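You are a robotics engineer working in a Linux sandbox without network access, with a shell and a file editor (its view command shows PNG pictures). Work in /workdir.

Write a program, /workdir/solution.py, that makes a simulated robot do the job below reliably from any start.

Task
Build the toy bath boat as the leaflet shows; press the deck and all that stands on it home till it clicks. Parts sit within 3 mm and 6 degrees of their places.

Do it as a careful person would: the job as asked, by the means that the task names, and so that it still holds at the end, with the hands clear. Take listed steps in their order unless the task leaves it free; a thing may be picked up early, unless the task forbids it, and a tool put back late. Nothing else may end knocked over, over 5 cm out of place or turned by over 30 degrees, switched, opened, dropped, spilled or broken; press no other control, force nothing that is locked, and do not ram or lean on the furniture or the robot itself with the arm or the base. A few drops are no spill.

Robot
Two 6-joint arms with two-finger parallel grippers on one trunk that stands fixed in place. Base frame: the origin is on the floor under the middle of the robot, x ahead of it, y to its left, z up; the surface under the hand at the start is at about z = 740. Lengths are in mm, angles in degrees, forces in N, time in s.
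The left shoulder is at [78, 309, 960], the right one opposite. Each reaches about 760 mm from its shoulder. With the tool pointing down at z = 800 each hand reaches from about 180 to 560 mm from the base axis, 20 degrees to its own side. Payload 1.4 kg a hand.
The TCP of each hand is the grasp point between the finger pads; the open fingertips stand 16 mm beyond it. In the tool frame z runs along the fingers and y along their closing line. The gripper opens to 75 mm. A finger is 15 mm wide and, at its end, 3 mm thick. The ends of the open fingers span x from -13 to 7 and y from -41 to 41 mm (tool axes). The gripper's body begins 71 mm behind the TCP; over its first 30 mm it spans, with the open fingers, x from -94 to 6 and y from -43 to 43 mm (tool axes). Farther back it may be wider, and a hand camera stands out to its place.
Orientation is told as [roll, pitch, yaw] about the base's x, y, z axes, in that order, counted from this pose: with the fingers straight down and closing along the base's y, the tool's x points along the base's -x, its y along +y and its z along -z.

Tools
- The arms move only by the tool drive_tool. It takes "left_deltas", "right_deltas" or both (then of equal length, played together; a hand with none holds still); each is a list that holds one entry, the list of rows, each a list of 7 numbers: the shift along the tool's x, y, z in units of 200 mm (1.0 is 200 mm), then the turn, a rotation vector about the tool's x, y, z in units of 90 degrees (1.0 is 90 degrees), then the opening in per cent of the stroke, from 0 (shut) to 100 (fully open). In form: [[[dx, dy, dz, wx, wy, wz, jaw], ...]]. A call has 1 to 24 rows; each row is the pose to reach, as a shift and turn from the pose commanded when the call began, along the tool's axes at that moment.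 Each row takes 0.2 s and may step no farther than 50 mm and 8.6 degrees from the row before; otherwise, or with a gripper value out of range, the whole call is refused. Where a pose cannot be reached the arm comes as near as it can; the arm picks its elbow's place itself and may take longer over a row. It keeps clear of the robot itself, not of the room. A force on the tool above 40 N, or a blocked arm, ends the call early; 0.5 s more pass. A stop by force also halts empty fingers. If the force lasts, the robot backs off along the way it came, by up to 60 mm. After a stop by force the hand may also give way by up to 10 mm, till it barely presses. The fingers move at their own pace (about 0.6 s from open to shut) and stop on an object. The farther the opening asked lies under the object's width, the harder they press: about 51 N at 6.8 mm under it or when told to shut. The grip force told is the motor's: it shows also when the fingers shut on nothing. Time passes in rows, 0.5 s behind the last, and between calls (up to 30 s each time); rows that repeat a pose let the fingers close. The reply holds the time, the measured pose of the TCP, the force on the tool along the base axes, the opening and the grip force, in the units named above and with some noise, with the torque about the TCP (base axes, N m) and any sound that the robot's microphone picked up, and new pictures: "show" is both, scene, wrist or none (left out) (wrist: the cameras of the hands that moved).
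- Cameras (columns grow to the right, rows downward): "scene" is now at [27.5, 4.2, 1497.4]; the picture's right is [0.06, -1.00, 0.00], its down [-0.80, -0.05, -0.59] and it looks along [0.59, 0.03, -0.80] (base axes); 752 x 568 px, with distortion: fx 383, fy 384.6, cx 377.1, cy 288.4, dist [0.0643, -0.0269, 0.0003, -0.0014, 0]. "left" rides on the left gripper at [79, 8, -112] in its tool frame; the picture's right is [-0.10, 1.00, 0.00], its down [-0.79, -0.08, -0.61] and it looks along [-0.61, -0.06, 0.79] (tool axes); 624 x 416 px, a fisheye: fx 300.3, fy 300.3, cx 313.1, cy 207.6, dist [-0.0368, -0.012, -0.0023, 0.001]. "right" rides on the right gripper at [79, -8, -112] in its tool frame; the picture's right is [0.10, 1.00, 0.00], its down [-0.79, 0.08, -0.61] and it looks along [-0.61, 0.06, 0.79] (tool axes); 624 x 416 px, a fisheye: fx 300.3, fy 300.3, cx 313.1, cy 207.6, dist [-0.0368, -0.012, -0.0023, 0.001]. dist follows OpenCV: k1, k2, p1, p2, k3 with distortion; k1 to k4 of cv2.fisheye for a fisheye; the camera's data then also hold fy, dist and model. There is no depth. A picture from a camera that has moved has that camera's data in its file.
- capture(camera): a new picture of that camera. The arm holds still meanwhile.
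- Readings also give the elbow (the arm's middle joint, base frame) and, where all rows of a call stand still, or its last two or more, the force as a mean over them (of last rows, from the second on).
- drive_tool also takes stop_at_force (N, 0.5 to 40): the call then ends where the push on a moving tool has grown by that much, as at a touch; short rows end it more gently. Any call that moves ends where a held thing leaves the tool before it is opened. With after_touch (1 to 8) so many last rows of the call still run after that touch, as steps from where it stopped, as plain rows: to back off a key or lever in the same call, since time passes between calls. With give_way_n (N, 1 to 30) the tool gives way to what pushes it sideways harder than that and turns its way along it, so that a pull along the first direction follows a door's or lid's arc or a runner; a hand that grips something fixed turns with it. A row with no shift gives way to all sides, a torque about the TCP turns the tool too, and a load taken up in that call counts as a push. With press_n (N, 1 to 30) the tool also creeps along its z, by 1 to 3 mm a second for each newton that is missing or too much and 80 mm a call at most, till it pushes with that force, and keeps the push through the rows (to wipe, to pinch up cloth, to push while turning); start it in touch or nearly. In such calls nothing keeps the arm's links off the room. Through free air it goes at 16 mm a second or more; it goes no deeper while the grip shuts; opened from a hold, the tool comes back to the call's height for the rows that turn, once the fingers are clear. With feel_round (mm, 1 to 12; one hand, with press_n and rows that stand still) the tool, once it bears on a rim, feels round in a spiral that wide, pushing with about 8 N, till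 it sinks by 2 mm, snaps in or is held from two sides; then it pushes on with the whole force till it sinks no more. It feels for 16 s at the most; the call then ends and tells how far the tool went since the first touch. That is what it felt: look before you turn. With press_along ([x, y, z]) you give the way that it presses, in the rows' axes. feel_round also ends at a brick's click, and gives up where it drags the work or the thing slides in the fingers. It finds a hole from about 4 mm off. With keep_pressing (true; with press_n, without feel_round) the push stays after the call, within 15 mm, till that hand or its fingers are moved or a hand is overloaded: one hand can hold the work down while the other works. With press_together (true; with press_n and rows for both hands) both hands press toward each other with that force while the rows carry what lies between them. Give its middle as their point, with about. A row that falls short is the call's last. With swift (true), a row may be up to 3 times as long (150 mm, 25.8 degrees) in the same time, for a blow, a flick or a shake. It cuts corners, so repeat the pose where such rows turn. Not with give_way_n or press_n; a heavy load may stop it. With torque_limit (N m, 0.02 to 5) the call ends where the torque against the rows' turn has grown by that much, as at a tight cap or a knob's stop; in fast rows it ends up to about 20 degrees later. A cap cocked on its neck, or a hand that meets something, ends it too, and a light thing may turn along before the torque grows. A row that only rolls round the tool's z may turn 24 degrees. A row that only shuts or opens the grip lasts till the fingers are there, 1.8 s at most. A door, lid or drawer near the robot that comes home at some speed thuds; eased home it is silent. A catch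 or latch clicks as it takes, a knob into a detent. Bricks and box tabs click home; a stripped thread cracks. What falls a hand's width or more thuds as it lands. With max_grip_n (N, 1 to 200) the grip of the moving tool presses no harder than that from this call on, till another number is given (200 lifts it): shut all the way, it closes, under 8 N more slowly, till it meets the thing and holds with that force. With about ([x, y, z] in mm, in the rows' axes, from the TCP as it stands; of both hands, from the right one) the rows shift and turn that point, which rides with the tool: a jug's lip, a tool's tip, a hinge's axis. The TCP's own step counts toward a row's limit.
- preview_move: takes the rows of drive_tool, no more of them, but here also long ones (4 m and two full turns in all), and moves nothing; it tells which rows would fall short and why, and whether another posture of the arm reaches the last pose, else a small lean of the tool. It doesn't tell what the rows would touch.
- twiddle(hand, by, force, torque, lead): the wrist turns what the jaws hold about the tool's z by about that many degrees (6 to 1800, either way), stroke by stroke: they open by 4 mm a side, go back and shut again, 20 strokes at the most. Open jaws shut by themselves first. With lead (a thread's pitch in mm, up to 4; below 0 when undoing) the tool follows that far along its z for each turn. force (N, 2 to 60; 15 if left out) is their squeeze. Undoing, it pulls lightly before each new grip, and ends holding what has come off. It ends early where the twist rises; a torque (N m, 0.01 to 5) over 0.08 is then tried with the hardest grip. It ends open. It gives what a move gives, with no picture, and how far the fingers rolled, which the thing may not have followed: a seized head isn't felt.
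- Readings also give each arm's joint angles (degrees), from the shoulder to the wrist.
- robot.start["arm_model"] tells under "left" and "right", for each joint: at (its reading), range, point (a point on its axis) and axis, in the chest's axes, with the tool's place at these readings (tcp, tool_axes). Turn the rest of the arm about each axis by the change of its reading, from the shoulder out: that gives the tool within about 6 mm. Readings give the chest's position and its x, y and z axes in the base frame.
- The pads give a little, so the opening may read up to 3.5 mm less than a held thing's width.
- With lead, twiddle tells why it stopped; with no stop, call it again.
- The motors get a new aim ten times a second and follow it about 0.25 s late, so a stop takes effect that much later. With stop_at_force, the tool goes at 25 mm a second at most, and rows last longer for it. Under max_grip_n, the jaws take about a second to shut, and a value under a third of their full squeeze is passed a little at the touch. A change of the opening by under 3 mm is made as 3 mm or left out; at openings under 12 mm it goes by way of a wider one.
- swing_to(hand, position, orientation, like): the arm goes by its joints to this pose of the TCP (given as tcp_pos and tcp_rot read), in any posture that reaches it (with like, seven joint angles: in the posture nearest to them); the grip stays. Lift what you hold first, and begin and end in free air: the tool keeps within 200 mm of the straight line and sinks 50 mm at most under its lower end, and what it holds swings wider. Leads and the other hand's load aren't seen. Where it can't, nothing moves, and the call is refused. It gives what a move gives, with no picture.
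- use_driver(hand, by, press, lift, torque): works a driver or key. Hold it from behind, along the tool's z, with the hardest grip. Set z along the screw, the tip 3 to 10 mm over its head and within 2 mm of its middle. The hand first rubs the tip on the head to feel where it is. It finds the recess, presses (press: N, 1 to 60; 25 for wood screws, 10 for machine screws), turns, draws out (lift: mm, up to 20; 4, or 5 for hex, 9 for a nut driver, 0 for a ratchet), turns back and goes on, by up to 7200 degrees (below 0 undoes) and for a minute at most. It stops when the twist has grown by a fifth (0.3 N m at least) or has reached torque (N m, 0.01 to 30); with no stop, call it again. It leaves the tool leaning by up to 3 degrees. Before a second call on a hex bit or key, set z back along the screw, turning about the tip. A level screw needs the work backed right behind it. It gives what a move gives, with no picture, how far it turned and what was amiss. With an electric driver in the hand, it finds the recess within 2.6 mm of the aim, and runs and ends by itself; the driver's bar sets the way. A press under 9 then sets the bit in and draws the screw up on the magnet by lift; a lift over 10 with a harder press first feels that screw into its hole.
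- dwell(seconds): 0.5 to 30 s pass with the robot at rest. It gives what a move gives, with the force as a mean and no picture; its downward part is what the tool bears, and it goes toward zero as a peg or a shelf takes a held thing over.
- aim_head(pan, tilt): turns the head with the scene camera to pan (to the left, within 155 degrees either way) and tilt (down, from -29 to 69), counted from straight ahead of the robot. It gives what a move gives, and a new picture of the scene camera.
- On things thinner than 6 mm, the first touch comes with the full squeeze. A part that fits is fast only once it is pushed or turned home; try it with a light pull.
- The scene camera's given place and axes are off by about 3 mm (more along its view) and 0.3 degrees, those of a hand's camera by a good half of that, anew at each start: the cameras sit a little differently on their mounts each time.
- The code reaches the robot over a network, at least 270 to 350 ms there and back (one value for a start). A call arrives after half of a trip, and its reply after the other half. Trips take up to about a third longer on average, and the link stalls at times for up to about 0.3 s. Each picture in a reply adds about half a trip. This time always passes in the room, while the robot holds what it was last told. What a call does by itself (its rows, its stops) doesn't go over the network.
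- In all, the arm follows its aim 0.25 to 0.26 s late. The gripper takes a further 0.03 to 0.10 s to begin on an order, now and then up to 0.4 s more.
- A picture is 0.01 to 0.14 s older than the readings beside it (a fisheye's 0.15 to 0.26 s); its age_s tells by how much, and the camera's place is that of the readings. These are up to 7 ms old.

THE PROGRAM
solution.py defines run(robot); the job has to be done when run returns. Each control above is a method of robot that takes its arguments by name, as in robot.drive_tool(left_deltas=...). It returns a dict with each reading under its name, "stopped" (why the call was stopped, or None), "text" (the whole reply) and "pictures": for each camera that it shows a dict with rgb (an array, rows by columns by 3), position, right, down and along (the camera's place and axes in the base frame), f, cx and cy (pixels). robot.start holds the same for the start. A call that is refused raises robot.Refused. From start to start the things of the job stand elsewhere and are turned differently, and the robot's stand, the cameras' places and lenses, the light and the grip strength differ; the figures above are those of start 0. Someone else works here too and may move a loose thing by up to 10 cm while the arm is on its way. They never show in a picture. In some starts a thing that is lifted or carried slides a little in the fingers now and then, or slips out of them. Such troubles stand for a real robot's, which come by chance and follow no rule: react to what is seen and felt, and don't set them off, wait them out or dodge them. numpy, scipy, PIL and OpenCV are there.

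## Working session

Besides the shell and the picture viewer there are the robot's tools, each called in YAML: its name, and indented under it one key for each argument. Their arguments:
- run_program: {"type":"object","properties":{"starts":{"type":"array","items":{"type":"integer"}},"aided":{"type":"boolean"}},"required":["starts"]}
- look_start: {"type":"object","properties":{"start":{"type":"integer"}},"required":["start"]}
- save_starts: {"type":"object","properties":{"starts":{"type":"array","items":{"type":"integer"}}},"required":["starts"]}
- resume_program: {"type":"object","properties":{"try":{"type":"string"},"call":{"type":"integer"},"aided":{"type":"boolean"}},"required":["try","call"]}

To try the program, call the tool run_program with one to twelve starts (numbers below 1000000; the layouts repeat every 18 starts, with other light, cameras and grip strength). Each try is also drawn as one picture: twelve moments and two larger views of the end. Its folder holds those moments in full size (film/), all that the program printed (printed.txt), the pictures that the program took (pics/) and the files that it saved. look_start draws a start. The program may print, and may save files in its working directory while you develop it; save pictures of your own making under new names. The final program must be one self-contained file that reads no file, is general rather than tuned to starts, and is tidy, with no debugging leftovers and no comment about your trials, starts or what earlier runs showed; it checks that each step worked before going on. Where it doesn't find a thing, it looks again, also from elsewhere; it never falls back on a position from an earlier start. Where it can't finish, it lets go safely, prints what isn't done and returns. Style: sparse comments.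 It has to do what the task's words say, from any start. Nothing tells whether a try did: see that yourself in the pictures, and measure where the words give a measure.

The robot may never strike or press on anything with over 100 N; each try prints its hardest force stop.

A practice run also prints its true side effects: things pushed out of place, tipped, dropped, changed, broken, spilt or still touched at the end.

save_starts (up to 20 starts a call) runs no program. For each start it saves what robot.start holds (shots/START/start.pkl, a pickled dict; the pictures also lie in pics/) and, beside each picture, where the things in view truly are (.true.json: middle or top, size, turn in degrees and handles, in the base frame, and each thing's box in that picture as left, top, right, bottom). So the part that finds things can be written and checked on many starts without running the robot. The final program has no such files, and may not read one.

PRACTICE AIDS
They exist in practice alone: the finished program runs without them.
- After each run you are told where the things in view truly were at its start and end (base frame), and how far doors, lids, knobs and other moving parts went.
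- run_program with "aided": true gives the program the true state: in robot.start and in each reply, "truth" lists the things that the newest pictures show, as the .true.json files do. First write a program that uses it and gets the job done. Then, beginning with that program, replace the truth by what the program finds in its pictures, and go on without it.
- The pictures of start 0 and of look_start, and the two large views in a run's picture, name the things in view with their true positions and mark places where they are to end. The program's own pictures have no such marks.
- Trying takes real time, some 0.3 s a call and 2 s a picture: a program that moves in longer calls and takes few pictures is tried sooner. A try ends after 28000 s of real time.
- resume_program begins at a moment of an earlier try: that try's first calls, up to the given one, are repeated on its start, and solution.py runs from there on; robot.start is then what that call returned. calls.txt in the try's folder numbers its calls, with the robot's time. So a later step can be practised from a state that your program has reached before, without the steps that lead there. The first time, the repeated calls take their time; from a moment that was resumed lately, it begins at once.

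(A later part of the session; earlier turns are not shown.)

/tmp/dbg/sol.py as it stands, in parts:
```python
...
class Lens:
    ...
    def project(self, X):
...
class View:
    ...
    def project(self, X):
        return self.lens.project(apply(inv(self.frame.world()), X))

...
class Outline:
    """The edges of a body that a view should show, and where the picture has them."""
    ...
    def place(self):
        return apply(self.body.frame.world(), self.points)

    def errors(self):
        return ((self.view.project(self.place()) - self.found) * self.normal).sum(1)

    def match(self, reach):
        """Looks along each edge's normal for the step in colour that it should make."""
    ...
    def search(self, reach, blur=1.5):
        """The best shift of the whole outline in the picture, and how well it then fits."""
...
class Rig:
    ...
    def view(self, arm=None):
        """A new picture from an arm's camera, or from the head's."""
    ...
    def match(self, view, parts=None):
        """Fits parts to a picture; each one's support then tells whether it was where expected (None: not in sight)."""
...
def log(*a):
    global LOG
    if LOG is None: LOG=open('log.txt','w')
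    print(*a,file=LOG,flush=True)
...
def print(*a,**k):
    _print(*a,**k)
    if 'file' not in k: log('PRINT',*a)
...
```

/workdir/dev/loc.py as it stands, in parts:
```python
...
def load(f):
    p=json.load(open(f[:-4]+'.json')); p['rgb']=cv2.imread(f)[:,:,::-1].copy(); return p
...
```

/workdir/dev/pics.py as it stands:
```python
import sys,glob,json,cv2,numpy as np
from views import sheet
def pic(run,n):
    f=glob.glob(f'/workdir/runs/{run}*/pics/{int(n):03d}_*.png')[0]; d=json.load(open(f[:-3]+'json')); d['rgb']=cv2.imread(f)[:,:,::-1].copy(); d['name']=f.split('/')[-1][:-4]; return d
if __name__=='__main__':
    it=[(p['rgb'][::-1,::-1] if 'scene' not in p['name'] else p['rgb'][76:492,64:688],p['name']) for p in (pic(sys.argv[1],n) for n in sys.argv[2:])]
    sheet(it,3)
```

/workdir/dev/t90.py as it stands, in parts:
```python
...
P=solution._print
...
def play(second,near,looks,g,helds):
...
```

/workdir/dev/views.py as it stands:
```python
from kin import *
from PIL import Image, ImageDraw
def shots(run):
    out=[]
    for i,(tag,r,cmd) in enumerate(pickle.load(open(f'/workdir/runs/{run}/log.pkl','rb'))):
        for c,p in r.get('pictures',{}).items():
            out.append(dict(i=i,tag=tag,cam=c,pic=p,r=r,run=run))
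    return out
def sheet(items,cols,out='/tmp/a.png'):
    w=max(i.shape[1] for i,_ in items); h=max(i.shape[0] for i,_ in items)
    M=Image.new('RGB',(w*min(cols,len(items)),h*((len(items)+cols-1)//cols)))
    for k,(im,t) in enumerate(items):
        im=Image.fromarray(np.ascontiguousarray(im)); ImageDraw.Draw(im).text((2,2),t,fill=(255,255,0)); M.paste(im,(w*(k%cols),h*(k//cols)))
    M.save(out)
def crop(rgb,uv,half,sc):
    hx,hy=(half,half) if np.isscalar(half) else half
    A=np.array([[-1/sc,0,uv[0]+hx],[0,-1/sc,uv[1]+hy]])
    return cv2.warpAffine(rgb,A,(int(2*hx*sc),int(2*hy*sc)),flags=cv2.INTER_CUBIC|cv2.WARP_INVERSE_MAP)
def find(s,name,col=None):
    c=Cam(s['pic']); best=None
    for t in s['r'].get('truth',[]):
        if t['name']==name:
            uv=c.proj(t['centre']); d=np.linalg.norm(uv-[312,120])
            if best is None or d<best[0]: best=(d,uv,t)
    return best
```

```bash
cd /workdir; ls -d runs/*/log.txt | awk -F/ '{print $2}' | tr '\n' ' ' | cut -c1-1500; echo; grep -h -A14 "^FIT fore stack" runs/055_start54/log.txt runs/050_start50005/log.txt | cut -c1-200 | head -70
```

```text
012_start10 012_start11 012_start2 012_start8 014_start10 014_start11 014_start13 014_start17 014_start6 014_start8 015_start11 016_start0 016_start10 016_start11 016_start2 016_start3 016_start8 017_start15 017_start21 017_start3 018_start1 018_start12 018_start13 018_start14 018_start15 018_start16 018_start17 018_start4 018_start5 018_start6 018_start7 018_start9 020_start36 020_start37 020_start38 020_start39 020_start40 020_start42 020_start44 020_start46 020_start47 020_start48 020_start51 020_start53 022_start54 022_start55 022_start57 022_start58 022_start59 022_start60 022_start61 022_start62 022_start63 022_start67 022_start69 022_start70 023_start1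 025_start201 026_start201 031_start214 031_start221 031_start222 032_start214 032_start222 042_start13 042_start16 042_start5 042_start90003 043_start10 043_start16 043_start5 043_start90003 046_start317 050_start50005 050_start50019 052_start50005 053_start50019 054_start50005 055_start54 055_start55 055_start58 055_start60 055_start69 055_start87 056_start54 057_start87 058_start60 059_start87 

FIT fore stack
DROPPED stack 997 [ 466.7 -399.3  883.7]
PRINT Setback: fake slip of stack
STEP fore stack call 1000 t 1845.5
  look 1001 scene hull=0.7 boll=0.1 
  found 1001 stack [ 466.6 -399.6  760. ] up [ 0. -0.  1.] support 0.85  true-est [-6.6  6.6  0. ] tilt 0 yaw 87.0/-9
INSPECT stack call 1001 [ 466.6 -399.6  760. ]
  look 1003 hand  
  found 1003 stack [ 466.3 -399.2  760. ] up [ 0. -0.  1.] support 0.79  true-est [-6.3  6.2  0. ] tilt 0 yaw 87.0/-13
PICK stack call 1003 t=1851.1 right at[ 466.3 -399.2  760. ] z-axis[ 0. -0. -1.] q[-20.  44.  90.  46.  90.  83.] hold(0, 0, 35) pad(0.0, 0.0, 5.5) open 30.0 -> [353.    1.5 816.2] up[-0.  0.  1.] q[4
  look 1005 hand  
  settle 1007 miss 1.2
  look 1008 hand  
  settle 1011 miss 0.9
  look 1015 hand stac*=0.6  held [ 0.6 -0.1  0.7  0.2  0.1 -0. ] sd[0.3 0.2 0.4 0.4 0.4 2.7] true-est [-6.1  7.2 -0.1] tilt 0 yaw 88.0/-11
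--
FIT fore stack
  look 1020 hand stac*=0.8  held [ 0.5 -0.   0.8  0.2  0.3 -0.4] sd[0.3 0.1 0.4 0.3 0.4 2.6] true-est [-4.3  1.7  0.1] tilt 1 yaw -170.0/92
  settle 1024 miss 1.0
  look 1025 hand stac*=0.9  held [ 0.6 -0.   1.1  0.1  1.6 -0.6] sd[0.7 0.2 1.7 0.3 0.6 2.5] true-est [-5.6  2.3  0.1] tilt 0 yaw -170.0/92
  settle 1029 miss 0.5
  lower 1038 left -0.3 F[1.1 1.  2.4] lead[-0.6 -2.5 -4.1] at[-0.8 -0.5 -1.8 -0.4  0.5 -0.1]
  press 1039 6 F[1.8 1.9 6.9] lead[ -1.3  -7.1 -15.5] at[-0.2 -0.8 -2.9 -0.3  0.7  0.1]
   !! call 1040 None ['heard: snap']
  press 1040 12 F[ 1.6  0.5 10.6] lead[ -4.5 -13.9 -30.8] at[ 0.1 -0.5 -4.8  0.   0.8  0.2]
  press 1041 1.0 F[ 0.7 -0.2  2.4] lead[ 0.2 -1.7 -5.1] at[ 0.6 -1.3 -2.6 -0.3  0.8  0.1]
  look 1044 hand  
DONE fore stack support 0.7372554317329052  true-est [-3.2  1.3 -2.7] tilt 0 yaw -171.0/-178 hull  true-est [-3.1  2.  -1.9] tilt 0 yaw -179.0/-179
STEP wheelhouse call 1044 t 1909.2
  look 1047 scene hull=0.7 boll=0.1 
INSPECT wheelhouse call 1047 [383.9 -97.3 752.9]
--
FIT fore stack
  look 829 hand stac*=0.8  held [-1.  -0.2 -0.2  0.2  0.7 -0.4] sd[0.2 0.1 0.4 0.3 0.3 2.5] true-est [-0.5 -0.5  0.1] tilt 1 yaw 27.0/32
  settle 832 miss 0.8
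  look 833 hand stac*=0.8  held [-0.8 -0.1 -0.5  0.2  2.3 -0.6] sd[0.8 0.2 1.7 0.3 0.6 2.5] true-est [-1.3 -0.5 -0.5] tilt 1 yaw 27.0/33
  settle 839 miss 0.6
  lower 852 left 0.7 F[3.  2.2 5.6] lead[ -0.5  -0.9 -10.4] at[-0.5 -0.1 -0.8 -0.   0.3 -0.2]
  press 853 6 F[-2.3 -1.3  4.6] lead[ -0.2  -2.7 -16.3] at[-1.4  0.4 -0.8  0.1  0.4 -0.3]
  press 854 12 F[ 1.   0.5 13.2] lead[  0.2  -6.2 -31.5] at[-1.9  0.7 -1.7  0.1  0.5 -0.4]
  press 855 18 F[ 0.7  0.5 18.7] lead[ -0.  -10.3 -47.5] at[-2.2  0.9 -2.6  0.1  0.8 -0.5]
   !! call 856 None ['heard: snap']
  press 856 24 F[ 1.8  1.4 24.2] lead[ -1.6 -15.1 -62.9] at[-2.2  1.2 -3.8  0.1  0.8 -0.6]
  press 857 1.0 F[-2.6 -2.1  0.3] lead[ 1.  -0.9 -4.6] at[-1.4  0.4 -1.7 -0.4  0.9 -0.6]
  look 860 hand  
DONE fore stack support 0.6803955590842836  true-est [ 0.3 -0.4 -1.9] tilt 0 yaw 27.0/-178 hull  true-est [-0.2 -0.3 -1.1] tilt 0 yaw -178.0/-178
STEP wheelhouse call 860 t 1428.0
```

```bash
cd /workdir/dev; cat > t91.py <<'E'
import glob,re,numpy as np,collections
rows=[]
def nums(s): return [float(x) for x in re.findall(r'-?\d+\.?\d*',s)]
for f in sorted(glob.glob('/workdir/runs/0[2-5]*/log.txt')):
    name=None; cur=None; arm='?'
    for l in open(f):
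        if l.startswith('PICK'): arm='left' if ' left at' in l else 'right'
        if l.startswith('FIT'): name=l[4:].strip()
        if l.startswith(('DONE','PICK','STEP')): name=None
        if not name: continue
        m=re.match(r'\s+(lower|press) (\d+) (left )?(\S+) F\[(.*?)\] lead\[(.*?)\] at\[(.*?)\]',l)
        if 'heard' in l and cur is not None and ('snap' in l or 'click' in l): cur['snap']=True
        if not m: continue
        F,at=nums(m[5]),nums(m[7])
        if m[1]=='lower': cur=dict(run=f.split('/')[-2],name=name,arm=arm,low=(F[2],at[2]),at=at,pr=[],snap=False,ease=None); rows.append(cur)
        elif cur is not None:
            if float(m[4])==1: cur['ease']=(F[2],at[2])
            else: cur['pr'].append((F[2],at[2]))
rows=[r for r in rows if r['ease'] and r['name'] not in('ballast','axle','lower ring','upper ring')]
print(len(rows))
S=[r for r in rows if r['snap'] and r['pr']]
print('snapped',len(S))
print('height after lower',np.percentile([r['low'][1] for r in S],[0,1,5,25,50,75,95,99,100]))
print('height after ease',np.percentile([r['ease'][1] for r in S],[0,1,5,25,50,75,95,99,100]))
H=[r for r in S if r['pr'][-1][0]>15]
g=np.array([(r['ease'][1]-r['pr'][-1][1])/(r['pr'][-1][0]-r['ease'][0]) for r in H]); print('give',len(H),np.percentile(g,[0,1,5,25,50,75,95,99,100]).round(2))
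by=collections.defaultdict(list)
for r,x in zip(H,g): by[r['run'],r['arm']].append(x)
print(sorted((round(np.median(v),2),k[0][4:],k[1][0]) for k,v in by.items())[-15:])
print('lower>3.5 but snapped:')
for r in S:
    if r['low'][1]>3.5: print(r['run'],r['name'],r['arm'],r['low'],r['pr'],r['ease'])
print('no snap:')
for r in rows:
    if not r['snap']: print(r['run'],r['name'],r['arm'],r['at'][:2],r['low'],r['pr'],r['ease'])
E
python t91.py | cut -c1-230
```

```text
594
snapped 460
height after lower [-3.7   -2.941 -1.205 -0.1    0.7    1.6    5.6    6.4    7.4  ]
height after ease [-11.2    -4.141  -2.9    -1.125  -0.4     0.3     1.2     1.741   2.1  ]
give 335 [0.02 0.04 0.09 0.12 0.16 0.2  0.29 0.35 0.65]
[(np.float64(0.22), 'start60', 'l'), (np.float64(0.22), 'start67', 'l'), (np.float64(0.23), 'start50019', 'l'), (np.float64(0.25), 'start222', 'l'), (np.float64(0.26), 'start16', 'r'), (np.float64(0.26), 'start5', 'l'), (np.float6
lower>3.5 but snapped:
020_start36 wheelhouse right (4.0, 6.3) [(4.6, 5.7), (8.5, -1.0), (16.0, -3.2)] (0.8, -0.4)
020_start38 fore stack right (3.6, 3.7) [(3.9, -2.9)] (2.2, -2.5)
020_start39 port bollard left (5.0, 5.1) [(4.3, -0.0), (11.7, -2.1)] (1.0, -0.7)
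020_start39 wheelhouse left (4.9, 6.1) [(4.1, 5.7), (8.3, -0.7), (17.2, -1.9), (23.2, -3.3)] (1.1, -0.2)
020_start39 roof left (5.4, 4.1) [(4.8, -0.0), (11.9, -0.8), (17.7, -1.7), (23.3, -3.2)] (1.2, -0.9)
020_start40 roof right (5.5, 5.1) [(4.7, 0.6), (11.5, -0.7), (16.3, -2.7)] (-0.2, -0.1)
020_start42 wheelhouse right (5.2, 6.9) [(6.1, 6.5), (8.0, -1.7)] (1.7, -0.5)
020_start44 starboard bollard left (5.1, 6.3) [(3.5, 1.2), (10.8, -0.6)] (1.6, 0.3)
020_start44 fore stack right (5.3, 3.6) [(3.0, -1.5), (11.3, -2.2), (17.9, -3.4), (23.2, -4.7)] (1.3, -2.0)
020_start47 wheelhouse left (4.9, 5.8) [(1.7, -0.8)] (0.6, -0.4)
020_start51 roof left (6.1, 4.1) [(4.1, 0.0), (10.6, -1.9), (18.1, -3.1), (22.9, -5.1)] (2.8, -0.9)
022_start54 wheelhouse right (4.9, 5.6) [(5.4, 5.3), (10.0, -2.2)] (2.5, -1.4)
022_start55 wheelhouse right (4.9, 6.2) [(2.1, 0.9), (10.6, -0.7), (16.5, -1.1), (24.5, -2.3)] (0.5, -1.1)
022_start57 port bollard left (4.3, 5.5) [(4.8, 0.4), (10.6, -0.5), (17.0, -2.2)] (2.9, -0.5)
022_start61 aft stack right (3.9, 4.5) [(3.7, -1.3), (10.8, -3.2), (15.6, -5.6)] (0.2, -1.8)
022_start62 wheelhouse left (2.7, 5.6) [(4.0, -0.2), (11.1, -1.1), (17.5, -1.8), (23.7, -2.3), (28.6, -4.5)] (1.9, -1.3)
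022_start63 port bollard left (5.0, 6.1) [(3.7, -0.8)] (0.0, -0.5)
022_start67 port bollard left (5.3, 5.3) [(3.9, -0.7)] (1.2, -0.3)
022_start67 beacon right (4.3, 4.3) [(3.5, -1.6)] (1.7, -1.2)
022_start70 wheelhouse right (6.3, 6.2) [(3.3, 0.2), (10.8, -1.5), (17.2, -2.7), (21.4, -4.5)] (1.0, -0.6)
022_start70 beacon right (4.6, 4.8) [(3.8, -0.4), (9.2, -2.2), (17.0, -4.3)] (0.9, -1.3)
025_start201 wheelhouse left (4.5, 6.5) [(3.3, 0.1), (11.4, -1.1), (16.8, -2.6)] (1.2, -0.6)
026_start201 wheelhouse left (4.2, 5.5) [(1.3, 0.9), (9.4, -1.4), (17.2, -3.0)] (-0.1, -0.8)
032_start214 deck left (3.7, 6.3) [(4.2, 1.8), (11.5, 0.4), (17.3, -0.5), (22.9, -2.3)] (2.4, 1.0)
042_start5 beacon right (6.9, 3.9) [(5.2, -1.9), (11.9, -3.3), (18.8, -4.1), (25.2, -5.1), (30.7, -8.9), (35.6, -11.4)] (4.7, -2.2)
042_start90003 fore stack left (4.2, 5.0) [(2.3, -0.1), (11.5, -1.5), (18.4, -2.1), (23.5, -3.0), (28.4, -6.0)] (0.9, -1.3)
042_start90003 wheelhouse left (3.5, 5.6) [(4.0, -0.3), (10.2, -1.2), (17.4, -2.0), (21.0, -3.2)] (-0.8, -0.4)
043_start16 starboard bollard left (5.1, 5.9) [(2.8, 0.8), (11.0, -1.0)] (2.0, 0.0)
043_start16 roof right (5.9, 3.6) [(5.2, 3.2), (10.3, -1.7), (17.3, -3.0), (22.5, -4.5), (27.0, -9.0)] (4.8, -1.5)
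043_start16 beacon right (6.3, 5.2) [(4.4, -1.5), (12.3, -2.7), (16.5, -4.2), (22.7, -5.2), (27.4, -9.5), (34.0, -12.2)] (5.9, -1.7)
043_start5 port bollard left (3.0, 5.6) [(2.8, -0.7), (10.3, -1.7), (17.8, -2.3), (22.9, -3.0), (29.8, -5.2), (33.1, -8.9)] (4.4, -0.8)
043_start90003 deck left (4.5, 7.4) [(4.8, 7.0), (10.0, 0.2)] (1.0, 1.1)
043_start90003 wheelhouse left (2.4, 6.4) [(0.9, 2.4), (10.2, -1.0), (16.5, -1.9), (21.8, -3.5)] (2.4, -1.0)
043_start90003 roof left (4.1, 4.1) [(5.5, -0.0), (11.5, -0.8), (16.2, -1.8), (21.3, -3.4)] (1.0, -0.7)
046_start317 port bollard left (3.7, 6.1) [(1.7, -0.2)] (0.2, 0.1)
046_start317 starboard bollard left (4.2, 6.4) [(3.9, 1.1), (10.6, 0.0), (16.1, -1.7)] (0.9, 0.3)
046_start317 wheelhouse left (4.1, 6.2) [(6.8, 5.9), (9.0, -1.5)] (1.0, -0.4)
050_start50019 wheelhouse left (6.2, 5.8) [(6.0, 5.1), (10.7, -1.5), (16.9, -3.3), (23.9, -4.8), (30.3, -7.4)] (3.0, -1.4)
055_start54 wheelhouse left (5.6, 6.4) [(4.7, 5.8), (9.4, -1.7)] (0.4, -0.2)
055_start55 fore stack right (3.4, 4.6) [(1.8, -1.0), (10.9, -1.7), (17.8, -2.3), (25.2, -3.6)] (2.1, -1.9)
055_start58 port bollard left (5.2, 6.0) [(2.7, 0.8), (11.6, -1.3)] (0.4, -0.3)
055_start58 wheelhouse left (3.9, 6.3) [(4.4, 0.5), (12.2, -1.0), (18.0, -2.4)] (1.8, -0.3)
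055_start60 fore stack right (3.4, 5.1) [(5.1, -0.8), (11.4, -1.8), (17.7, -2.8), (22.9, -4.3)] (2.2, -1.6)
055_start60 roof left (3.8, 4.7) [(6.1, 4.5), (10.5, 3.3), (14.0, -3.5)] (2.3, -1.0)
055_start69 roof right (4.3, 3.9) [(6.1, 3.6), (9.5, -0.6), (16.4, -1.7), (22.5, -3.3)] (2.0, -0.9)
055_start69 beacon right (4.4, 4.8) [(4.6, -1.8)] (0.7, -1.4)
055_start87 wheelhouse left (2.9, 6.2) [(4.3, -0.5)] (0.9, -0.2)
058_start60 beacon right (4.2, 5.4) [(3.6, -1.4)] (1.3, -1.0)
no snap:
020_start39 pennant right [-0.2, 0.5] (5.0, -0.2) [] (0.6, 0.4)
020_start42 pennant right [0.8, -0.2] (6.0, 0.2) [] (1.0, 0.7)
020_start44 starboard bollard left [-0.9, 1.2] (5.7, 8.1) [(7.1, 7.8), (12.1, 7.3)] (1.6, 8.2)
020_start44 pennant right [0.4, 0.0] (5.3, -0.5) [] (-1.5, -0.2)
020_start53 starboard bollard left [-0.5, 0.8] (5.2, -0.3) [] (1.3, 0.1)
022_start54 starboard bollard left [0.2, -0.6] (5.7, 0.1) [] (1.8, 0.4)
022_start54 pennant right [0.1, -0.7] (5.2, -1.3) [] (1.5, -0.6)
022_start55 fore stack right [-1.3, -2.3] (3.7, 5.9) [(6.1, 5.4), (13.0, 4.9)] (0.2, 6.0)
022_start57 beacon right [-0.5, 0.6] (4.1, -1.6) [] (1.4, -1.1)
022_start61 pennant right [1.6, -0.9] (8.5, -0.5) [] (1.1, 0.3)
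022_start63 wheelhouse left [0.1, 0.7] (4.4, 7.0) [(5.4, 6.6), (13.0, 6.1)] (1.7, 7.4)
022_start69 starboard bollard left [-0.6, 0.1] (7.0, -1.1) [] (0.2, -0.2)
022_start69 cabin right [1.4, 0.6] (3.7, 7.1) [(6.2, 6.6), (11.6, 5.9)] (0.4, 7.4)
025_start201 port bollard left [-0.5, 0.1] (4.9, -0.1) [] (1.5, 0.3)
031_start214 deck left [-0.5, 5.7] (6.3, 12.5) [(26.4, 7.4)] (6.8, 9.0)
031_start214 port bollard left [-0.1, 1.5] (7.7, 16.6) [] (-0.5, 17.6)
031_start214 port bollard left [-0.3, 1.5] (7.6, 16.8) [] (1.3, 17.6)
031_start214 port bollard left [-0.0, 1.0] (7.2, 16.4) [] (0.4, 17.2)
031_start214 port bollard left [-0.3, 1.0] (7.2, 16.1) [] (0.9, 17.2)
031_start214 port bollard left [0.1, 0.8] (6.5, 16.3) [] (-0.1, 17.3)
031_start214 port bollard left [-0.2, 0.9] (6.6, 16.0) [] (1.1, 16.8)
031_start214 port bollard left [0.1, 1.7] (6.6, 15.9) [] (1.0, 17.0)
031_start214 port bollard left [-0.5, 0.4] (6.8, 15.9) [] (-0.3, 17.0)
031_start214 port bollard left [1.3, 0.4] (6.4, 16.2) [] (1.4, 17.1)
031_start214 port bollard left [-0.5, 0.4] (7.7, 16.0) [] (-0.3, 16.8)
031_start214 port bollard left [-0.0, -0.2] (6.4, 15.3) [] (0.7, 16.6)
031_start214 port bollard left [-0.3, 0.4] (5.3, 15.5) [] (0.6, 16.9)
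031_start214 port bollard left [0.4, 0.2] (7.2, 15.5) [] (0.2, 16.7)
031_start214 port bollard left [0.2, 1.6] (6.5, 15.8) [] (0.3, 17.0)
031_start214 port bollard left [-0.4, 0.6] (6.3, 16.3) [] (1.4, 17.1)
031_start214 port bollard left [1.8, 1.4] (6.4, 16.2) [] (1.6, 16.8)
031_start214 port bollard left [-0.6, 0.4] (6.3, 15.8) [] (0.3, 16.9)
031_start214 port bollard left [0.2, 0.8] (6.9, 15.7) [] (1.2, 17.1)
031_start214 port bollard left [-0.2, 0.6] (5.8, 16.0) [] (0.0, 17.0)
031_start214 port bollard left [0.4, 0.3] (6.3, 15.8) [] (0.5, 17.0)
031_start214 port bollard left [-0.3, 1.2] (5.0, 15.7) [] (0.2, 17.3)
031_start214 port bollard left [0.0, 0.2] (6.7, 16.5) [] (0.3, 17.1)
031_start214 port bollard left [0.9, 0.7] (7.3, 16.3) [] (-0.6, 17.1)
031_start214 port bollard left [-1.2, 1.2] (6.2, 15.8) [] (0.0, 17.0)
031_start222 deck left [-0.6, 6.5] (6.3, 12.5) [(25.6, 5.0)] (5.7, 12.0)
031_start222 port bollard right [0.1, 0.1] (8.7, -0.7) [(28.3, -5.1)] (6.1, -0.5)
032_start214 deck left [-0.2, 5.5] (6.6, 12.7) [(25.7, 5.9)] (2.4, 5.2)
042_start13 port bollard left [-0.2, 0.1] (5.5, -1.7) [(7.1, -2.0), (11.7, -3.1), (17.4, -4.2), (23.8, -5.6), (28.9, -7.2), (31.6, -11.5)] (5.1, -1.8)
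042_start13 port bollard left [-1.1, -0.4] (5.6, -2.7) [(5.8, -3.2), (11.6, -4.0), (16.9, -5.1), (22.7, -6.3), (29.8, -8.6), (32.1, -12.6)] (4.8, -2.9)
042_start13 port bollard left [-1.8, 0.2] (5.1, -2.6) [(5.9, -2.8), (11.2, -3.7), (17.7, -4.8), (23.1, -6.1), (28.1, -8.0), (35.9, -13.0)] (6.6, -2.8)
042_start13 port bollard left [-2.2, -0.1] (6.8, -4.2) [(6.9, -4.4), (11.8, -5.4), (18.4, -6.3), (23.5, -7.4), (27.9, -9.3), (36.0, -14.4)] (4.2, -4.0)
042_start13 port bollard left [-0.8, -0.6] (4.8, -4.8) [(5.1, -5.0), (11.3, -6.2), (17.4, -6.9), (22.8, -8.2), (28.9, -10.1), (36.2, -15.0)] (5.0, -4.7)
042_start13 beacon right [0.2, 0.4] (5.5, -2.6) [(6.2, -2.9), (10.8, -4.2), (17.5, -5.0), (23.7, -6.8), (28.8, -9.7), (32.8, -12.8)] (2.8, -2.8)
042_start13 beacon right [1.2, 0.4] (7.3, -3.7) [(4.8, -3.7), (11.5, -4.9), (16.9, -5.9), (23.2, -7.0), (27.6, -11.2), (35.0, -13.7)] (3.6, -3.6)
042_start13 beacon right [1.7, 1.3] (7.4, -2.3) [(5.8, -2.5), (11.6, -3.7), (16.9, -4.6), (24.0, -7.0), (28.6, -9.5), (38.0, -13.1)] (4.4, -2.8)
042_start13 beacon right [1.7, 1.7] (5.9, -3.6) [(5.7, -3.8), (11.0, -4.8), (18.1, -5.6), (24.1, -7.2), (28.1, -10.9)] (4.9, -3.8)
042_start13 beacon right [4.5, 1.7] (10.6, -4.5) [(8.8, -4.9), (15.9, -6.3), (21.6, -7.1), (26.3, -9.6), (32.1, -14.0)] (5.9, -3.5)
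042_start13 mast right [1.5, 0.0] (5.5, -1.1) [(6.4, -1.4), (12.4, -2.5), (17.2, -3.2), (24.1, -4.4), (28.3, -6.4), (32.3, -9.9)] (4.1, -1.4)
042_start13 mast right [1.2, 0.3] (5.6, -2.2) [(5.0, -2.7), (11.0, -3.6), (18.8, -4.5), (23.4, -5.7), (27.4, -9.1), (32.5, -11.2)] (4.1, -2.3)
042_start13 mast right [1.8, 6.7] (4.0, -12.9) [(8.3, -13.5), (14.9, -14.1), (19.8, -14.9), (25.2, -15.8), (31.1, -20.7)] (30.0, -20.8)
042_start13 mast right [0.8, 12.1] (9.4, -22.7) [(10.6, -22.7), (16.0, -23.5), (21.4, -24.2), (26.8, -25.9)] (29.0, -26.4)
042_start16 port bollard left [-0.1, -0.0] (4.6, -1.2) [(6.9, -1.6), (12.7, -2.4), (19.0, -3.2), (23.5, -4.5), (29.0, -6.8)] (29.9, -9.6)
042_start16 port bollard left [2.9, -5.9] (10.9, -9.6) [(9.8, -9.5), (14.7, -10.1), (21.2, -11.2), (27.1, -12.9), (31.2, -17.0)] (30.8, -17.0)
042_start16 port bollard left [7.7, -10.3] (6.7, -9.3) [(6.2, -9.5), (12.8, -10.1), (17.4, -10.9), (23.4, -11.9), (28.2, -14.7)] (28.5, -14.6)
042_start16 port bollard left [10.6, -14.4] (29.1, -14.6) [] (28.5, -14.6)
042_start16 starboard bollard left [-0.3, 0.4] (6.8, 0.3) [] (0.8, 0.9)
042_start16 beacon right [-0.2, -0.7] (-0.8, -1.7) [(5.8, -2.6), (12.5, -3.8), (17.2, -4.9), (22.9, -6.0), (28.3, -10.5), (34.5, -12.9)] (5.8, -2.5)
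042_start16 beacon right [-2.2, 0.8] (7.5, -3.4) [(6.4, -4.1), (12.9, -5.4), (17.6, -6.5), (23.8, -7.9), (28.1, -12.0), (32.6, -14.3)] (4.0, -3.7)
042_start16 beacon right [-2.1, 1.2] (5.5, -4.7) [(5.3, -5.1), (11.5, -6.0), (18.0, -7.2), (23.1, -8.9), (28.5, -12.3), (34.7, -15.7)] (5.0, -4.9)
042_start16 beacon right [-3.8, -0.1] (6.9, -5.0) [(5.9, -5.4), (12.4, -6.5), (17.6, -7.6), (24.7, -9.0), (27.8, -12.9)] (6.3, -5.0)
042_start16 beacon right [-3.6, 1.0] (8.7, -5.7) [(11.7, -6.1), (16.5, -7.3), (21.8, -8.6), (26.9, -10.6), (33.8, -15.3)] (6.8, -3.2)
042_start16 beacon right [4.5, 2.3] (8.3, -3.7) [(10.8, -4.7), (17.6, -6.3), (21.8, -7.4), (28.2, -9.3), (33.0, -14.5)] (4.8, -2.5)
042_start16 mast right [0.3, 1.0] (2.5, -2.0) [(5.7, -2.2), (11.7, -2.8), (17.2, -3.5), (23.4, -4.4), (27.5, -7.8), (33.4, -10.0)] (5.1, -2.0)
042_start16 mast right [2.2, 0.4] (5.4, -3.2) [(6.8, -3.2), (10.5, -4.0), (16.7, -4.9), (23.4, -6.6), (28.9, -8.6), (32.4, -11.2)] (6.1, -3.5)
042_start16 mast right [1.7, 1.9] (7.5, -2.4) [(6.5, -2.2), (11.8, -3.0), (18.1, -3.7), (21.9, -4.7), (27.9, -7.6), (36.8, -10.6)] (5.8, -2.5)
042_start16 mast right [4.5, 2.3] (7.1, -3.7) [(4.4, -3.7), (12.4, -4.5), (17.5, -5.3), (23.8, -6.0), (27.7, -8.8), (37.0, -12.1)] (4.7, -3.6)
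042_start16 mast right [6.0, 2.7] (5.3, -4.8) [(5.5, -4.6), (11.1, -5.4), (17.2, -6.1), (23.0, -7.2), (28.4, -9.4), (36.5, -12.9)] (5.7, -4.4)
042_start5 port bollard left [-1.8, -2.1] (4.2, -1.6) [(5.3, -1.6), (12.0, -2.4), (17.8, -3.0), (22.8, -4.0), (28.9, -5.5), (33.7, -9.7)] (3.9, -1.7)
042_start5 port bollard left [-2.3, -1.7] (4.9, -2.5) [(5.1, -2.4), (12.1, -3.0), (18.3, -3.8), (23.2, -4.4), (28.6, -6.4), (33.1, -10.4)] (4.0, -2.4)
042_start5 port bollard left [-1.1, -1.9] (6.0, -2.0) [(6.6, -2.1), (11.4, -2.7), (18.3, -3.4), (23.8, -4.0), (28.8, -5.9), (37.4, -10.1)] (3.5, -1.8)
042_start5 port bollard left [-2.0, -2.3] (5.5, -2.5) [(6.5, -2.7), (12.8, -3.2), (17.8, -3.7), (23.4, -4.5), (30.0, -6.5)] (5.1, -2.5)
042_start5 port bollard left [-0.6, -4.4] (9.7, -3.5) [(10.1, -3.7), (16.3, -4.3), (22.3, -5.0), (27.5, -5.4), (31.7, -10.8)] (6.1, -3.3)
042_start5 beacon right [-2.3, 0.8] (6.9, -2.8) [(7.5, -3.3), (12.0, -4.0), (19.5, -4.8), (24.7, -5.8), (30.0, -10.1), (34.9, -12.1)] (3.2, -2.9)
042_start5 beacon right [-3.2, 1.2] (4.7, -3.9) [(5.3, -4.2), (12.4, -4.8), (18.7, -5.8), (24.7, -6.7), (29.4, -9.7), (35.2, -13.1)] (6.3, -4.0)
042_start90003 port bollard left [0.0, 0.8] (5.5, -1.3) [(6.0, -1.3), (11.8, -2.1), (18.0, -2.7), (23.4, -3.3), (28.3, -5.3), (34.0, -9.1)] (4.0, -1.0)
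042_start90003 port bollard left [0.6, 1.6] (5.3, -1.3) [(6.0, -1.3), (11.7, -2.1), (16.4, -2.9), (22.4, -3.4), (29.2, -5.0), (32.1, -9.1)] (4.2, -1.3)
042_start90003 port bollard left [-0.0, -0.5] (3.8, -0.7) [(6.2, -0.9), (10.5, -1.5), (18.7, -2.2), (23.8, -2.8), (29.3, -5.1), (37.1, -9.2)] (3.8, -0.7)
042_start90003 port bollard left [0.5, -0.5] (4.9, -1.5) [(5.9, -1.5), (11.4, -2.3), (16.4, -3.0), (23.6, -3.6), (28.8, -5.3), (36.6, -9.7)] (3.2, -1.5)
042_start90003 starboard bollard left [-1.0, 0.4] (6.3, -0.7) [] (-0.4, -0.5)
042_start90003 beacon right [1.0, -1.0] (6.3, -2.7) [(4.9, -3.0), (11.4, -3.8), (18.9, -4.9), (23.4, -5.6), (27.8, -9.2), (32.2, -12.1)] (5.2, -2.8)
042_start90003 beacon right [0.7, -1.7] (5.2, -3.8) [(6.1, -4.0), (11.9, -5.1), (17.1, -5.7), (24.0, -7.6), (28.9, -9.7), (32.0, -13.0)] (3.9, -3.8)
042_start90003 beacon right [0.7, -1.0] (5.1, -3.1) [(4.6, -3.8), (11.8, -4.5), (16.5, -5.4), (22.7, -6.3), (28.4, -8.9), (35.8, -13.3)] (-3.7, 64.3)
042_start90003 mast right [1.1, -0.5] (5.6, -0.7) [(6.0, -0.7), (12.1, -1.5), (18.1, -2.6), (23.7, -3.3), (28.7, -5.7), (32.8, -9.5)] (4.4, -0.7)
042_start90003 mast right [0.8, 0.2] (5.5, -1.3) [(6.4, -1.8), (12.1, -2.8), (18.3, -3.3), (23.2, -4.2), (29.4, -6.5), (32.0, -10.2)] (3.8, -1.1)
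042_start90003 mast right [1.5, 2.9] (5.0, -1.1) [(5.3, -1.5), (12.8, -2.3), (17.7, -3.3), (23.9, -4.3), (28.0, -6.3)] (35.8, -10.2)
042_start90003 mast right [4.7, 7.7] (6.5, -11.4) [(9.6, -12.2), (15.3, -13.0), (20.5, -13.7), (26.4, -14.6), (30.8, -19.4)] (32.4, -19.7)
042_start90003 mast right [6.4, 12.9] (5.8, -20.9) [(7.5, -21.4), (15.3, -22.4), (20.3, -23.2), (26.3, -23.9)] (29.4, -25.7)
042_start90003 pennant right [0.4, -0.2] (4.2, 9.7) [(5.3, 9.9), (11.7, 8.5)] (-0.4, 10.5)
042_start90003 pennant right [0.4, -1.5] (3.9, 9.5) [(5.9, 9.5), (11.9, 8.5)] (0.3, 10.2)
042_start90003 pennant right [-0.2, 0.5] (5.9, 9.8) [(5.7, 9.5), (10.6, 8.8)] (1.5, 10.0)
042_start90003 pennant right [-0.7, -1.9] (5.6, 9.5) [(5.8, 8.9), (12.0, 8.4)] (1.6, 10.0)
042_start90003 pennant right [1.7, -0.4] (3.8, 9.8) [(4.9, 9.4), (11.3, 8.6)] (1.6, 10.3)
042_start90003 pennant right [-1.0, -0.3] (6.9, 9.5) [(6.0, 9.5), (11.2, 8.7)] (0.9, 10.1)
043_start10 port bollard left [-0.5, 1.3] (5.2, -1.8) [(5.6, -1.8), (11.5, -2.7), (16.8, -3.2), (22.9, -3.8), (27.8, -5.5), (32.4, -9.8)] (3.7, -2.4)
043_start10 port bollard left [0.8, 1.8] (3.8, -2.8) [(4.9, -3.0), (11.0, -3.5), (17.1, -4.2), (23.4, -4.7), (28.7, -6.7), (31.5, -10.5)] (3.0, -2.6)
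043_start10 beacon right [1.3, -0.6] (6.9, -1.8) [(5.5, -2.4), (10.0, -3.2), (15.7, -4.1), (23.8, -5.3), (28.1, -8.1), (31.9, -11.7)] (5.9, -2.0)
043_start10 beacon right [2.9, -1.3] (3.3, -3.1) [(5.0, -3.3), (11.8, -4.2), (17.4, -5.2), (22.7, -6.2), (29.5, -8.7), (32.6, -12.6)] (4.9, -3.1)
043_start10 mast right [0.5, -0.2] (6.5, -1.3) [(6.1, -1.8), (12.1, -2.4), (17.1, -3.3), (22.6, -4.1), (27.3, -6.7), (31.9, -9.9)] (4.7, -1.3)
043_start10 mast right [1.1, -0.3] (5.3, -2.0) [(5.2, -2.2), (11.4, -3.2), (17.3, -4.2), (23.4, -4.6), (28.6, -7.1), (32.3, -10.7)] (3.5, -2.3)
043_start16 port bollard left [-1.5, -1.9] (5.2, -0.7) [(5.4, -1.2), (10.4, -1.7), (16.6, -2.6), (23.4, -3.3), (28.8, -6.0), (33.2, -9.6)] (4.5, -0.7)
043_start16 port bollard left [-0.1, -1.3] (5.0, -1.3) [(4.5, -1.2), (11.1, -2.3), (17.1, -3.0), (23.2, -4.0), (28.8, -6.4), (33.2, -9.8)] (3.1, -1.2)
043_start16 roof right [-0.2, -0.5] (4.4, 4.5) [(6.7, 4.4), (11.4, 3.1)] (2.2, 5.0)
043_start16 beacon right [-0.9, 1.1] (3.5, -2.6) [(5.5, -3.1), (12.8, -3.9), (17.9, -5.3), (22.5, -6.3), (28.4, -11.1), (33.6, -13.1)] (6.6, -2.5)
043_start16 beacon right [-0.6, 0.5] (6.3, -3.7) [(4.6, -4.2), (12.2, -5.1), (19.0, -6.1), (22.4, -7.4), (27.4, -11.4), (33.2, -14.2)] (5.3, -4.0)
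043_start16 mast right [0.4, 0.3] (6.3, -1.7) [(5.4, -1.8), (11.7, -2.6), (17.9, -3.5), (23.1, -4.3), (28.2, -8.0), (32.7, -10.3)] (5.0, -1.9)
043_start16 mast right [1.9, 1.2] (5.6, -3.2) [(6.0, -3.4), (12.5, -4.1), (17.1, -4.9), (23.6, -5.8), (27.3, -9.6), (33.2, -11.6)] (6.2, -3.1)
043_start5 port bollard left [-2.5, -1.4] (5.2, -1.8) [(5.0, -2.1), (11.9, -2.5), (19.0, -3.3), (24.3, -3.8), (28.8, -5.9), (32.8, -9.4)] (3.5, -1.5)
043_start5 port bollard left [-3.0, -1.7] (5.2, -2.5) [(7.2, -2.6), (11.5, -3.0), (17.7, -3.5), (24.5, -4.0), (28.8, -5.9), (33.5, -10.2)] (3.0, -2.3)
043_start5 beacon right [-1.4, 1.4] (6.3, -2.5) [(6.3, -2.5), (11.2, -3.3), (17.4, -3.9), (22.9, -5.0), (28.1, -7.8), (32.8, -11.0)] (5.1, -2.3)
043_start5 beacon right [-2.8, 2.0] (5.1, -2.9) [(5.0, -3.2), (12.8, -4.2), (17.5, -5.0), (24.4, -6.0), (28.8, -9.5), (34.1, -12.4)] (2.7, -3.2)
043_start5 mast right [-0.8, -2.3] (6.6, 10.8) [(6.0, 10.5), (12.5, 10.1)] (1.7, 11.4)
043_start5 mast right [-2.5, 1.1] (6.6, -2.2) [(6.1, -2.3), (12.8, -3.2), (18.0, -3.8), (23.6, -4.3), (28.2, -7.2), (33.8, -9.9)] (5.2, -2.2)
043_start5 mast right [-3.5, 1.7] (6.3, -3.2) [(6.9, -3.2), (12.2, -3.9), (18.4, -4.6), (24.0, -5.4), (28.6, -8.5), (33.3, -10.9)] (3.4, -2.9)
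043_start90003 port bollard left [-1.2, -0.5] (6.4, -1.5) [(6.6, -1.7), (11.6, -2.6), (18.1, -3.1), (25.0, -3.7), (28.6, -6.0), (33.9, -9.5)] (4.2, -1.7)
043_start90003 port bollard left [-0.9, -0.2] (4.7, -2.4) [(5.8, -2.6), (11.1, -3.6), (17.5, -3.9), (23.3, -4.6), (28.9, -6.7), (33.2, -10.7)] (3.8, -2.4)
043_start90003 beacon right [-0.4, -1.7] (4.0, 6.4) [(5.4, 5.8), (12.2, 5.0)] (0.1, 6.3)
043_start90003 beacon right [-0.1, -0.0] (5.6, -2.7) [(6.5, -3.2), (12.6, -4.3), (18.4, -4.8), (23.4, -5.9), (28.1, -8.4), (31.0, -12.2)] (3.7, -2.9)
043_start90003 mast left [0.5, -0.2] (5.4, -1.3) [(5.1, -1.5), (10.7, -2.1), (16.2, -2.7), (23.5, -3.1), (28.4, -5.4), (32.2, -8.8)] (2.6, -1.2)
043_start90003 mast left [1.3, -0.1] (5.5, -1.5) [(4.7, -1.7), (10.9, -2.7), (17.4, -3.2), (22.8, -3.7), (28.0, -6.2), (32.9, -9.1)] (3.4, -1.7)
046_start317 roof right [0.5, 0.6] (6.5, 5.6) [(6.5, 5.3), (11.9, 5.2)] (0.4, 5.5)
046_start317 beacon right [-0.2, 0.1] (6.8, -0.8) [] (0.4, -0.6)
046_start317 pennant right [-0.4, -2.0] (5.3, 10.2) [(4.3, 9.8), (10.5, 9.8)] (1.2, 10.4)
050_start50019 cabin right [-1.5, -0.6] (4.0, 9.0) [(5.5, 8.3), (12.8, 7.6)] (0.9, 8.8)
053_start50019 wheelhouse left [0.9, 0.8] (6.1, 6.6) [(7.6, 6.5), (10.0, 4.9)] (2.4, 7.1)
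054_start50005 port bollard left [-0.1, -0.6] (3.0, -1.9) [] (0.1, -1.5)
055_start54 pennant right [0.1, -0.5] (6.1, -0.8) [] (2.9, -0.1)
055_start58 pennant right [-0.2, -0.0] (8.3, -1.0) [] (2.2, -0.5)
055_start69 mast right [-1.1, -2.4] (5.0, 11.7) [(6.4, 11.4), (10.6, 11.1)] (0.1, 12.5)
```

```bash
cd /workdir/dev; cat > t92.py <<'E'
import glob,re,numpy as np,collections
np.set_printoptions(precision=1,suppress=True,linewidth=200)
rows=[]
def nums(s): return [float(x) for x in re.findall(r'-?\d+\.?\d*',s)]
for f in sorted(glob.glob('/workdir/runs/0[2-5]*/log.txt')):
    if f.split('/')[-2][:3] in('031','032'): continue
    name=None; cur=None; held=[]
    for l in open(f):
        if l.startswith('PICK'): held=[]
        if l.startswith('FIT'): name=l[4:].strip(); first=True
        if l.startswith('DONE') and cur: cur['done']=True
        if l.startswith(('DONE','PICK','STEP')): name=None; cur=None
        m=re.search(r'held \[(.*?)\] sd\[(.*?)\]',l)
        if m: held.append(nums(m[1])+nums(m[2]))
        if not name: continue
        m=re.match(r'\s+(lower|press) (\d+) (left )?(\S+) F\[(.*?)\] lead\[(.*?)\] at\[(.*?)\]',l)
        if not m: continue
        F,at=nums(m[5]),nums(m[7])
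        if m[1]=='lower': cur=dict(run=f.split('/')[-2],name=name,low=at,pr=[],ease=None,done=False,held=list(held),first=first); rows.append(cur)
        elif cur is not None:
            if float(m[4])==1: cur['ease']=at; cur['F']=F[2]; first=False
            else: cur['pr'].append((F[2],at[2]))
for name in dict.fromkeys(r['name'] for r in rows):
    R=[r for r in rows if r['name']==name and r['ease'] and r['done'] and r['first']]
    E=np.array([r['ease'][:3] for r in R]); z=np.array([r['ease'][2]+.15*abs(r['F']) for r in R]); H=np.array([np.array(r['held'][-1])-r['held'][0] for r in R])
    print(f"{name:18s} n={len(R)} ease mean{E.mean(0)} sd{E.std(0)} zmax{np.sort(z)[-3:]} drift mean{H[:,[0,2,4]].mean(0)} sd{H[:,[0,2,4]].std(0)} loosened {np.mean(H[:,8]>.25):.2f} corr z {np.corrcoef(H[:,2],E[:,2])[0,1]:.2f} corr x {np.corrcoef(H[:,0],E[:,0])[0,1]:.2f}")
E
python t92.py; cat > t93.py <<'E'
from pics import *
it=[]
for p in [pic('061_start520',n) for n in (835,839,842,954,959,964)]:
    im=p['rgb'][::-1,::-1][190:290,270:350]; it.append((cv2.resize(im,None,fx=4,fy=4,interpolation=cv2.INTER_CUBIC),p['name']))
sheet(it,6)
E
python t93.py
```

```text
ballast            n=40 ease mean[-0.2 -0.   0.6] sd[0.7 0.6 0.6] zmax[1.8 1.8 2.9] drift mean[-0.1 -0.  -0.1] sd[0.2 0.5 0.4] loosened 0.12 corr z 0.07 corr x -0.14
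axle               n=44 ease mean[-0.1  0.4  0.8] sd[0.7 0.7 0.4] zmax[1.4 1.8 2.6] drift mean[ 0.1 -0.2  0.1] sd[0.1 0.1 0.1] loosened 0.00 corr z 0.07 corr x -0.04
deck               n=43 ease mean[-0.3 -0.1  1.1] sd[0.8 0.6 0.4] zmax[2.  2.1 2.2] drift mean[-0.1 -0.2  0.2] sd[0.3 1.  0.6] loosened 0.00 corr z -0.04 corr x 0.03
port bollard       n=34 ease mean[-0.6 -0.5 -0.2] sd[0.9 1.  0.4] zmax[0.6 0.6 1.1] drift mean[-0.  0. -0.] sd[0.2 0.2 0.3] loosened 0.06 corr z -0.10 corr x -0.15
starboard bollard  n=41 ease mean[-0.3 -0.6 -0. ] sd[0.8 0.5 0.5] zmax[0.8 0.9 1. ] drift mean[-0.1 -0.  -0.1] sd[0.4 0.2 0.9] loosened 0.07 corr z -0.20 corr x -0.41
lower ring         n=42 ease mean[ 0.2 -1.7  0.3] sd[1.4 2.9 0.5] zmax[1.1 1.3 1.5] drift mean[-0.   0.  -0.4] sd[0.1 0.1 0.1] loosened 0.00 corr z 0.20 corr x -0.12
upper ring         n=42 ease mean[-0.2 -0.9 -0.1] sd[0.9 1.5 0.6] zmax[1.  1.  1.2] drift mean[-0.1  0.1 -0.2] sd[0.1 0.1 0.1] loosened 0.00 corr z -0.21 corr x -0.10
cabin              n=40 ease mean[-0.5  0.4  0.3] sd[0.7 0.8 0.5] zmax[1.3 1.5 1.7] drift mean[ 0.1 -0.2  0.3] sd[0.1 0.1 0.1] loosened 0.00 corr z -0.17 corr x -0.05
aft stack          n=42 ease mean[-0.8  0.2 -2.1] sd[1.  0.9 1.1] zmax[-0.5 -0.5 -0.1] drift mean[-0.2  0.8  0.7] sd[0.4 1.  0.7] loosened 0.36 corr z -0.93 corr x 0.67
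fore stack         n=41 ease mean[-1.   0.3 -1.9] sd[0.9 0.9 0.9] zmax[-0.5 -0.2 -0.1] drift mean[-0.1  0.4  0.8] sd[0.3 0.7 0.8] loosened 0.41 corr z -0.85 corr x 0.56
wheelhouse         n=41 ease mean[-1.2  0.1 -0.7] sd[1.  0.9 0.4] zmax[0.1 0.3 0.5] drift mean[ 0.  -0.  -0.2] sd[0.1 0.6 0.4] loosened 0.00 corr z 0.03 corr x -0.11
roof               n=41 ease mean[-0.4  0.2 -0.4] sd[0.8 1.1 1. ] zmax[1.8 2.  2.2] drift mean[ 0.5 -0.2  0.9] sd[0.6 0.8 1.2] loosened 0.07 corr z -0.30 corr x 0.31
beacon             n=33 ease mean[-0.5  0.1 -1. ] sd[0.9 0.9 0.4] zmax[-0.1 -0.1  0.1] drift mean[ 0.2 -0.   0. ] sd[0.1 0.1 0.1] loosened 0.03 corr z -0.19 corr x 0.11
mast               n=33 ease mean[-0.4  0.3 -0.3] sd[0.9 0.8 0.6] zmax[0.8 0.9 1.3] drift mean[ 0.2 -0.1  0.1] sd[0.4 0.1 0.2] loosened 0.00 corr z 0.16 corr x 0.19
pennant            n=40 ease mean[-0.2  0.4  0.2] sd[1.  0.7 0.4] zmax[1.  1.2 1.3] drift mean[-0.  -0.  -0.1] sd[0.1 0.1 0.1] loosened 0.00 corr z 0.16 corr x 0.26
```

View /tmp/a.png

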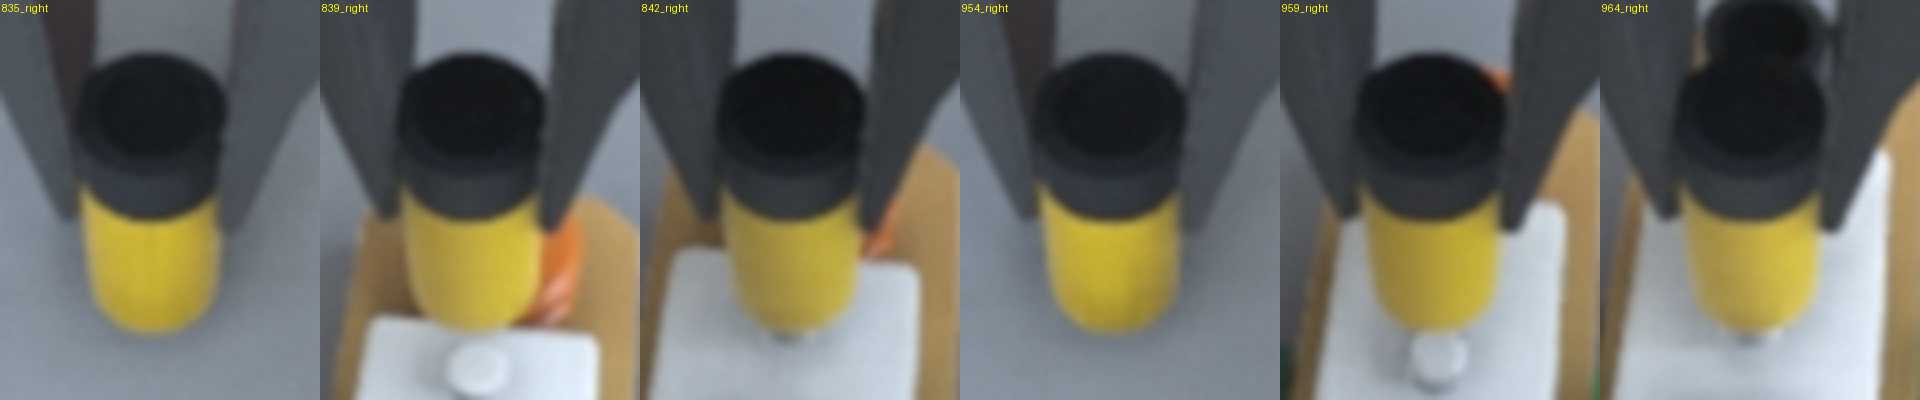

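```bash
cd /workdir/dev; cat > t94.py <<'E'
from t90 import *
from views import sheet
solution.LOG=open('/dev/null','w')
cam,job,rig,arm,part=play(True,[(875,75),(942,75)],[(944,50),(947,30)],954,[959])
it=[]
def over(view,rgb,box,sc,tag):
    o=Outline(view,part,rig.known,1.5).match(2); im=cv2.resize(rgb,None,fx=sc,fy=sc,interpolation=cv2.INTER_CUBIC)
    for p,f in zip((view.project(o.place())+.5)*sc-.5,(o.found+.5)*sc-.5):
        cv2.circle(im,tuple(np.round(p).astype(int)),2,(255,0,255),-1); cv2.circle(im,tuple(np.round(f).astype(int)),1,(0,255,0),-1)
    y0,y1,x0,x1=box; it.append((im[::-1,::-1][y0*sc:y1*sc,x0*sc:x1*sc],tag))
    e=o.errors(); z=o.points[:,2]; side=np.abs(o.normal[:,0])>.8
    for lab,m in (('bottom',(z<1)&~side),('band',(abs(z-29)<1)&~side),('top',(z>39)&~side),('yellow side',side&(z<28)),('black side',side&(z>30))): P(tag,lab,m.sum(),(e[m]@o.weight[m]/(o.weight[m].sum()+1e-9)).round(2))
for n in (959,964):
    cam.n=n; v=rig.view(arm); over(v,rig.robot.pic['rgb'],(190,290,270,350),8,str(n))
im=load('/workdir/runs/061_start520/pics/940_right.png')['rgb'][::-1,::-1][262:362,265:345]; it.append((cv2.resize(im,None,fx=8,fy=8,interpolation=cv2.INTER_CUBIC),'940'))
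sheet(it,3)
E
python t94.py 2>&1 | cut -c1-200 | tail -12; grep -n "def lathe" -B2 -A12 ../src/b_shapes.py
```

```text
954 support 0.79 hull 0.94 in hand [-0.05 -0.05  0.    0.08 -0.28 -0.1 ] sd [0.32 0.19 0.4  0.33 0.4  2.69] at [ -0.6  188.3  -74.18] tool [ 341.78 -193.91  780.39] read [ 344.19 -182.42  780.92]
959 support 0.79 hull 0.0 in hand [-0.13 -0.01  0.22  0.06 -0.14 -0.28] sd [0.26 0.15 0.38 0.3  0.34 2.6 ] at [-0.19 -0.36 32.28] tool [348.87  -6.43 887.74] read [346.22   7.01 888.56]
959 bottom 14 -0.18
959 band 14 1.06
959 top 12 0.18
959 yellow side 27 0.25
959 black side 0 0.0
964 bottom 14 -0.18
964 band 14 1.09
964 top 1 1.01
964 yellow side 27 0.22
964 black side 0 0.0
10-
11-
12:def lathe(profile, x=0.0, y=0.0, sides=24):
13-    a = np.arange(sides) * 2 * np.pi / sides
14-    return np.concatenate([np.c_[x + r * np.cos(a), y + r * np.sin(a), np.full(sides, z)] for r, z in profile])
15-
16-
17-def peg(x, y, r, z0, z1, bevel):
18-    return lathe([(r, z0), (r, z1 - bevel), (r - bevel, z1)], x, y, 16)
19-
20-
21-def plug(x, a, b, z0, z1, bevel):
22-    return np.r_[box(x - a, x + a, -b, b, z0, z1 - bevel),
23-                 box(x - a + bevel, x + a - bevel, bevel - b, b - bevel, z1, z1)[:4]]
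24-
```

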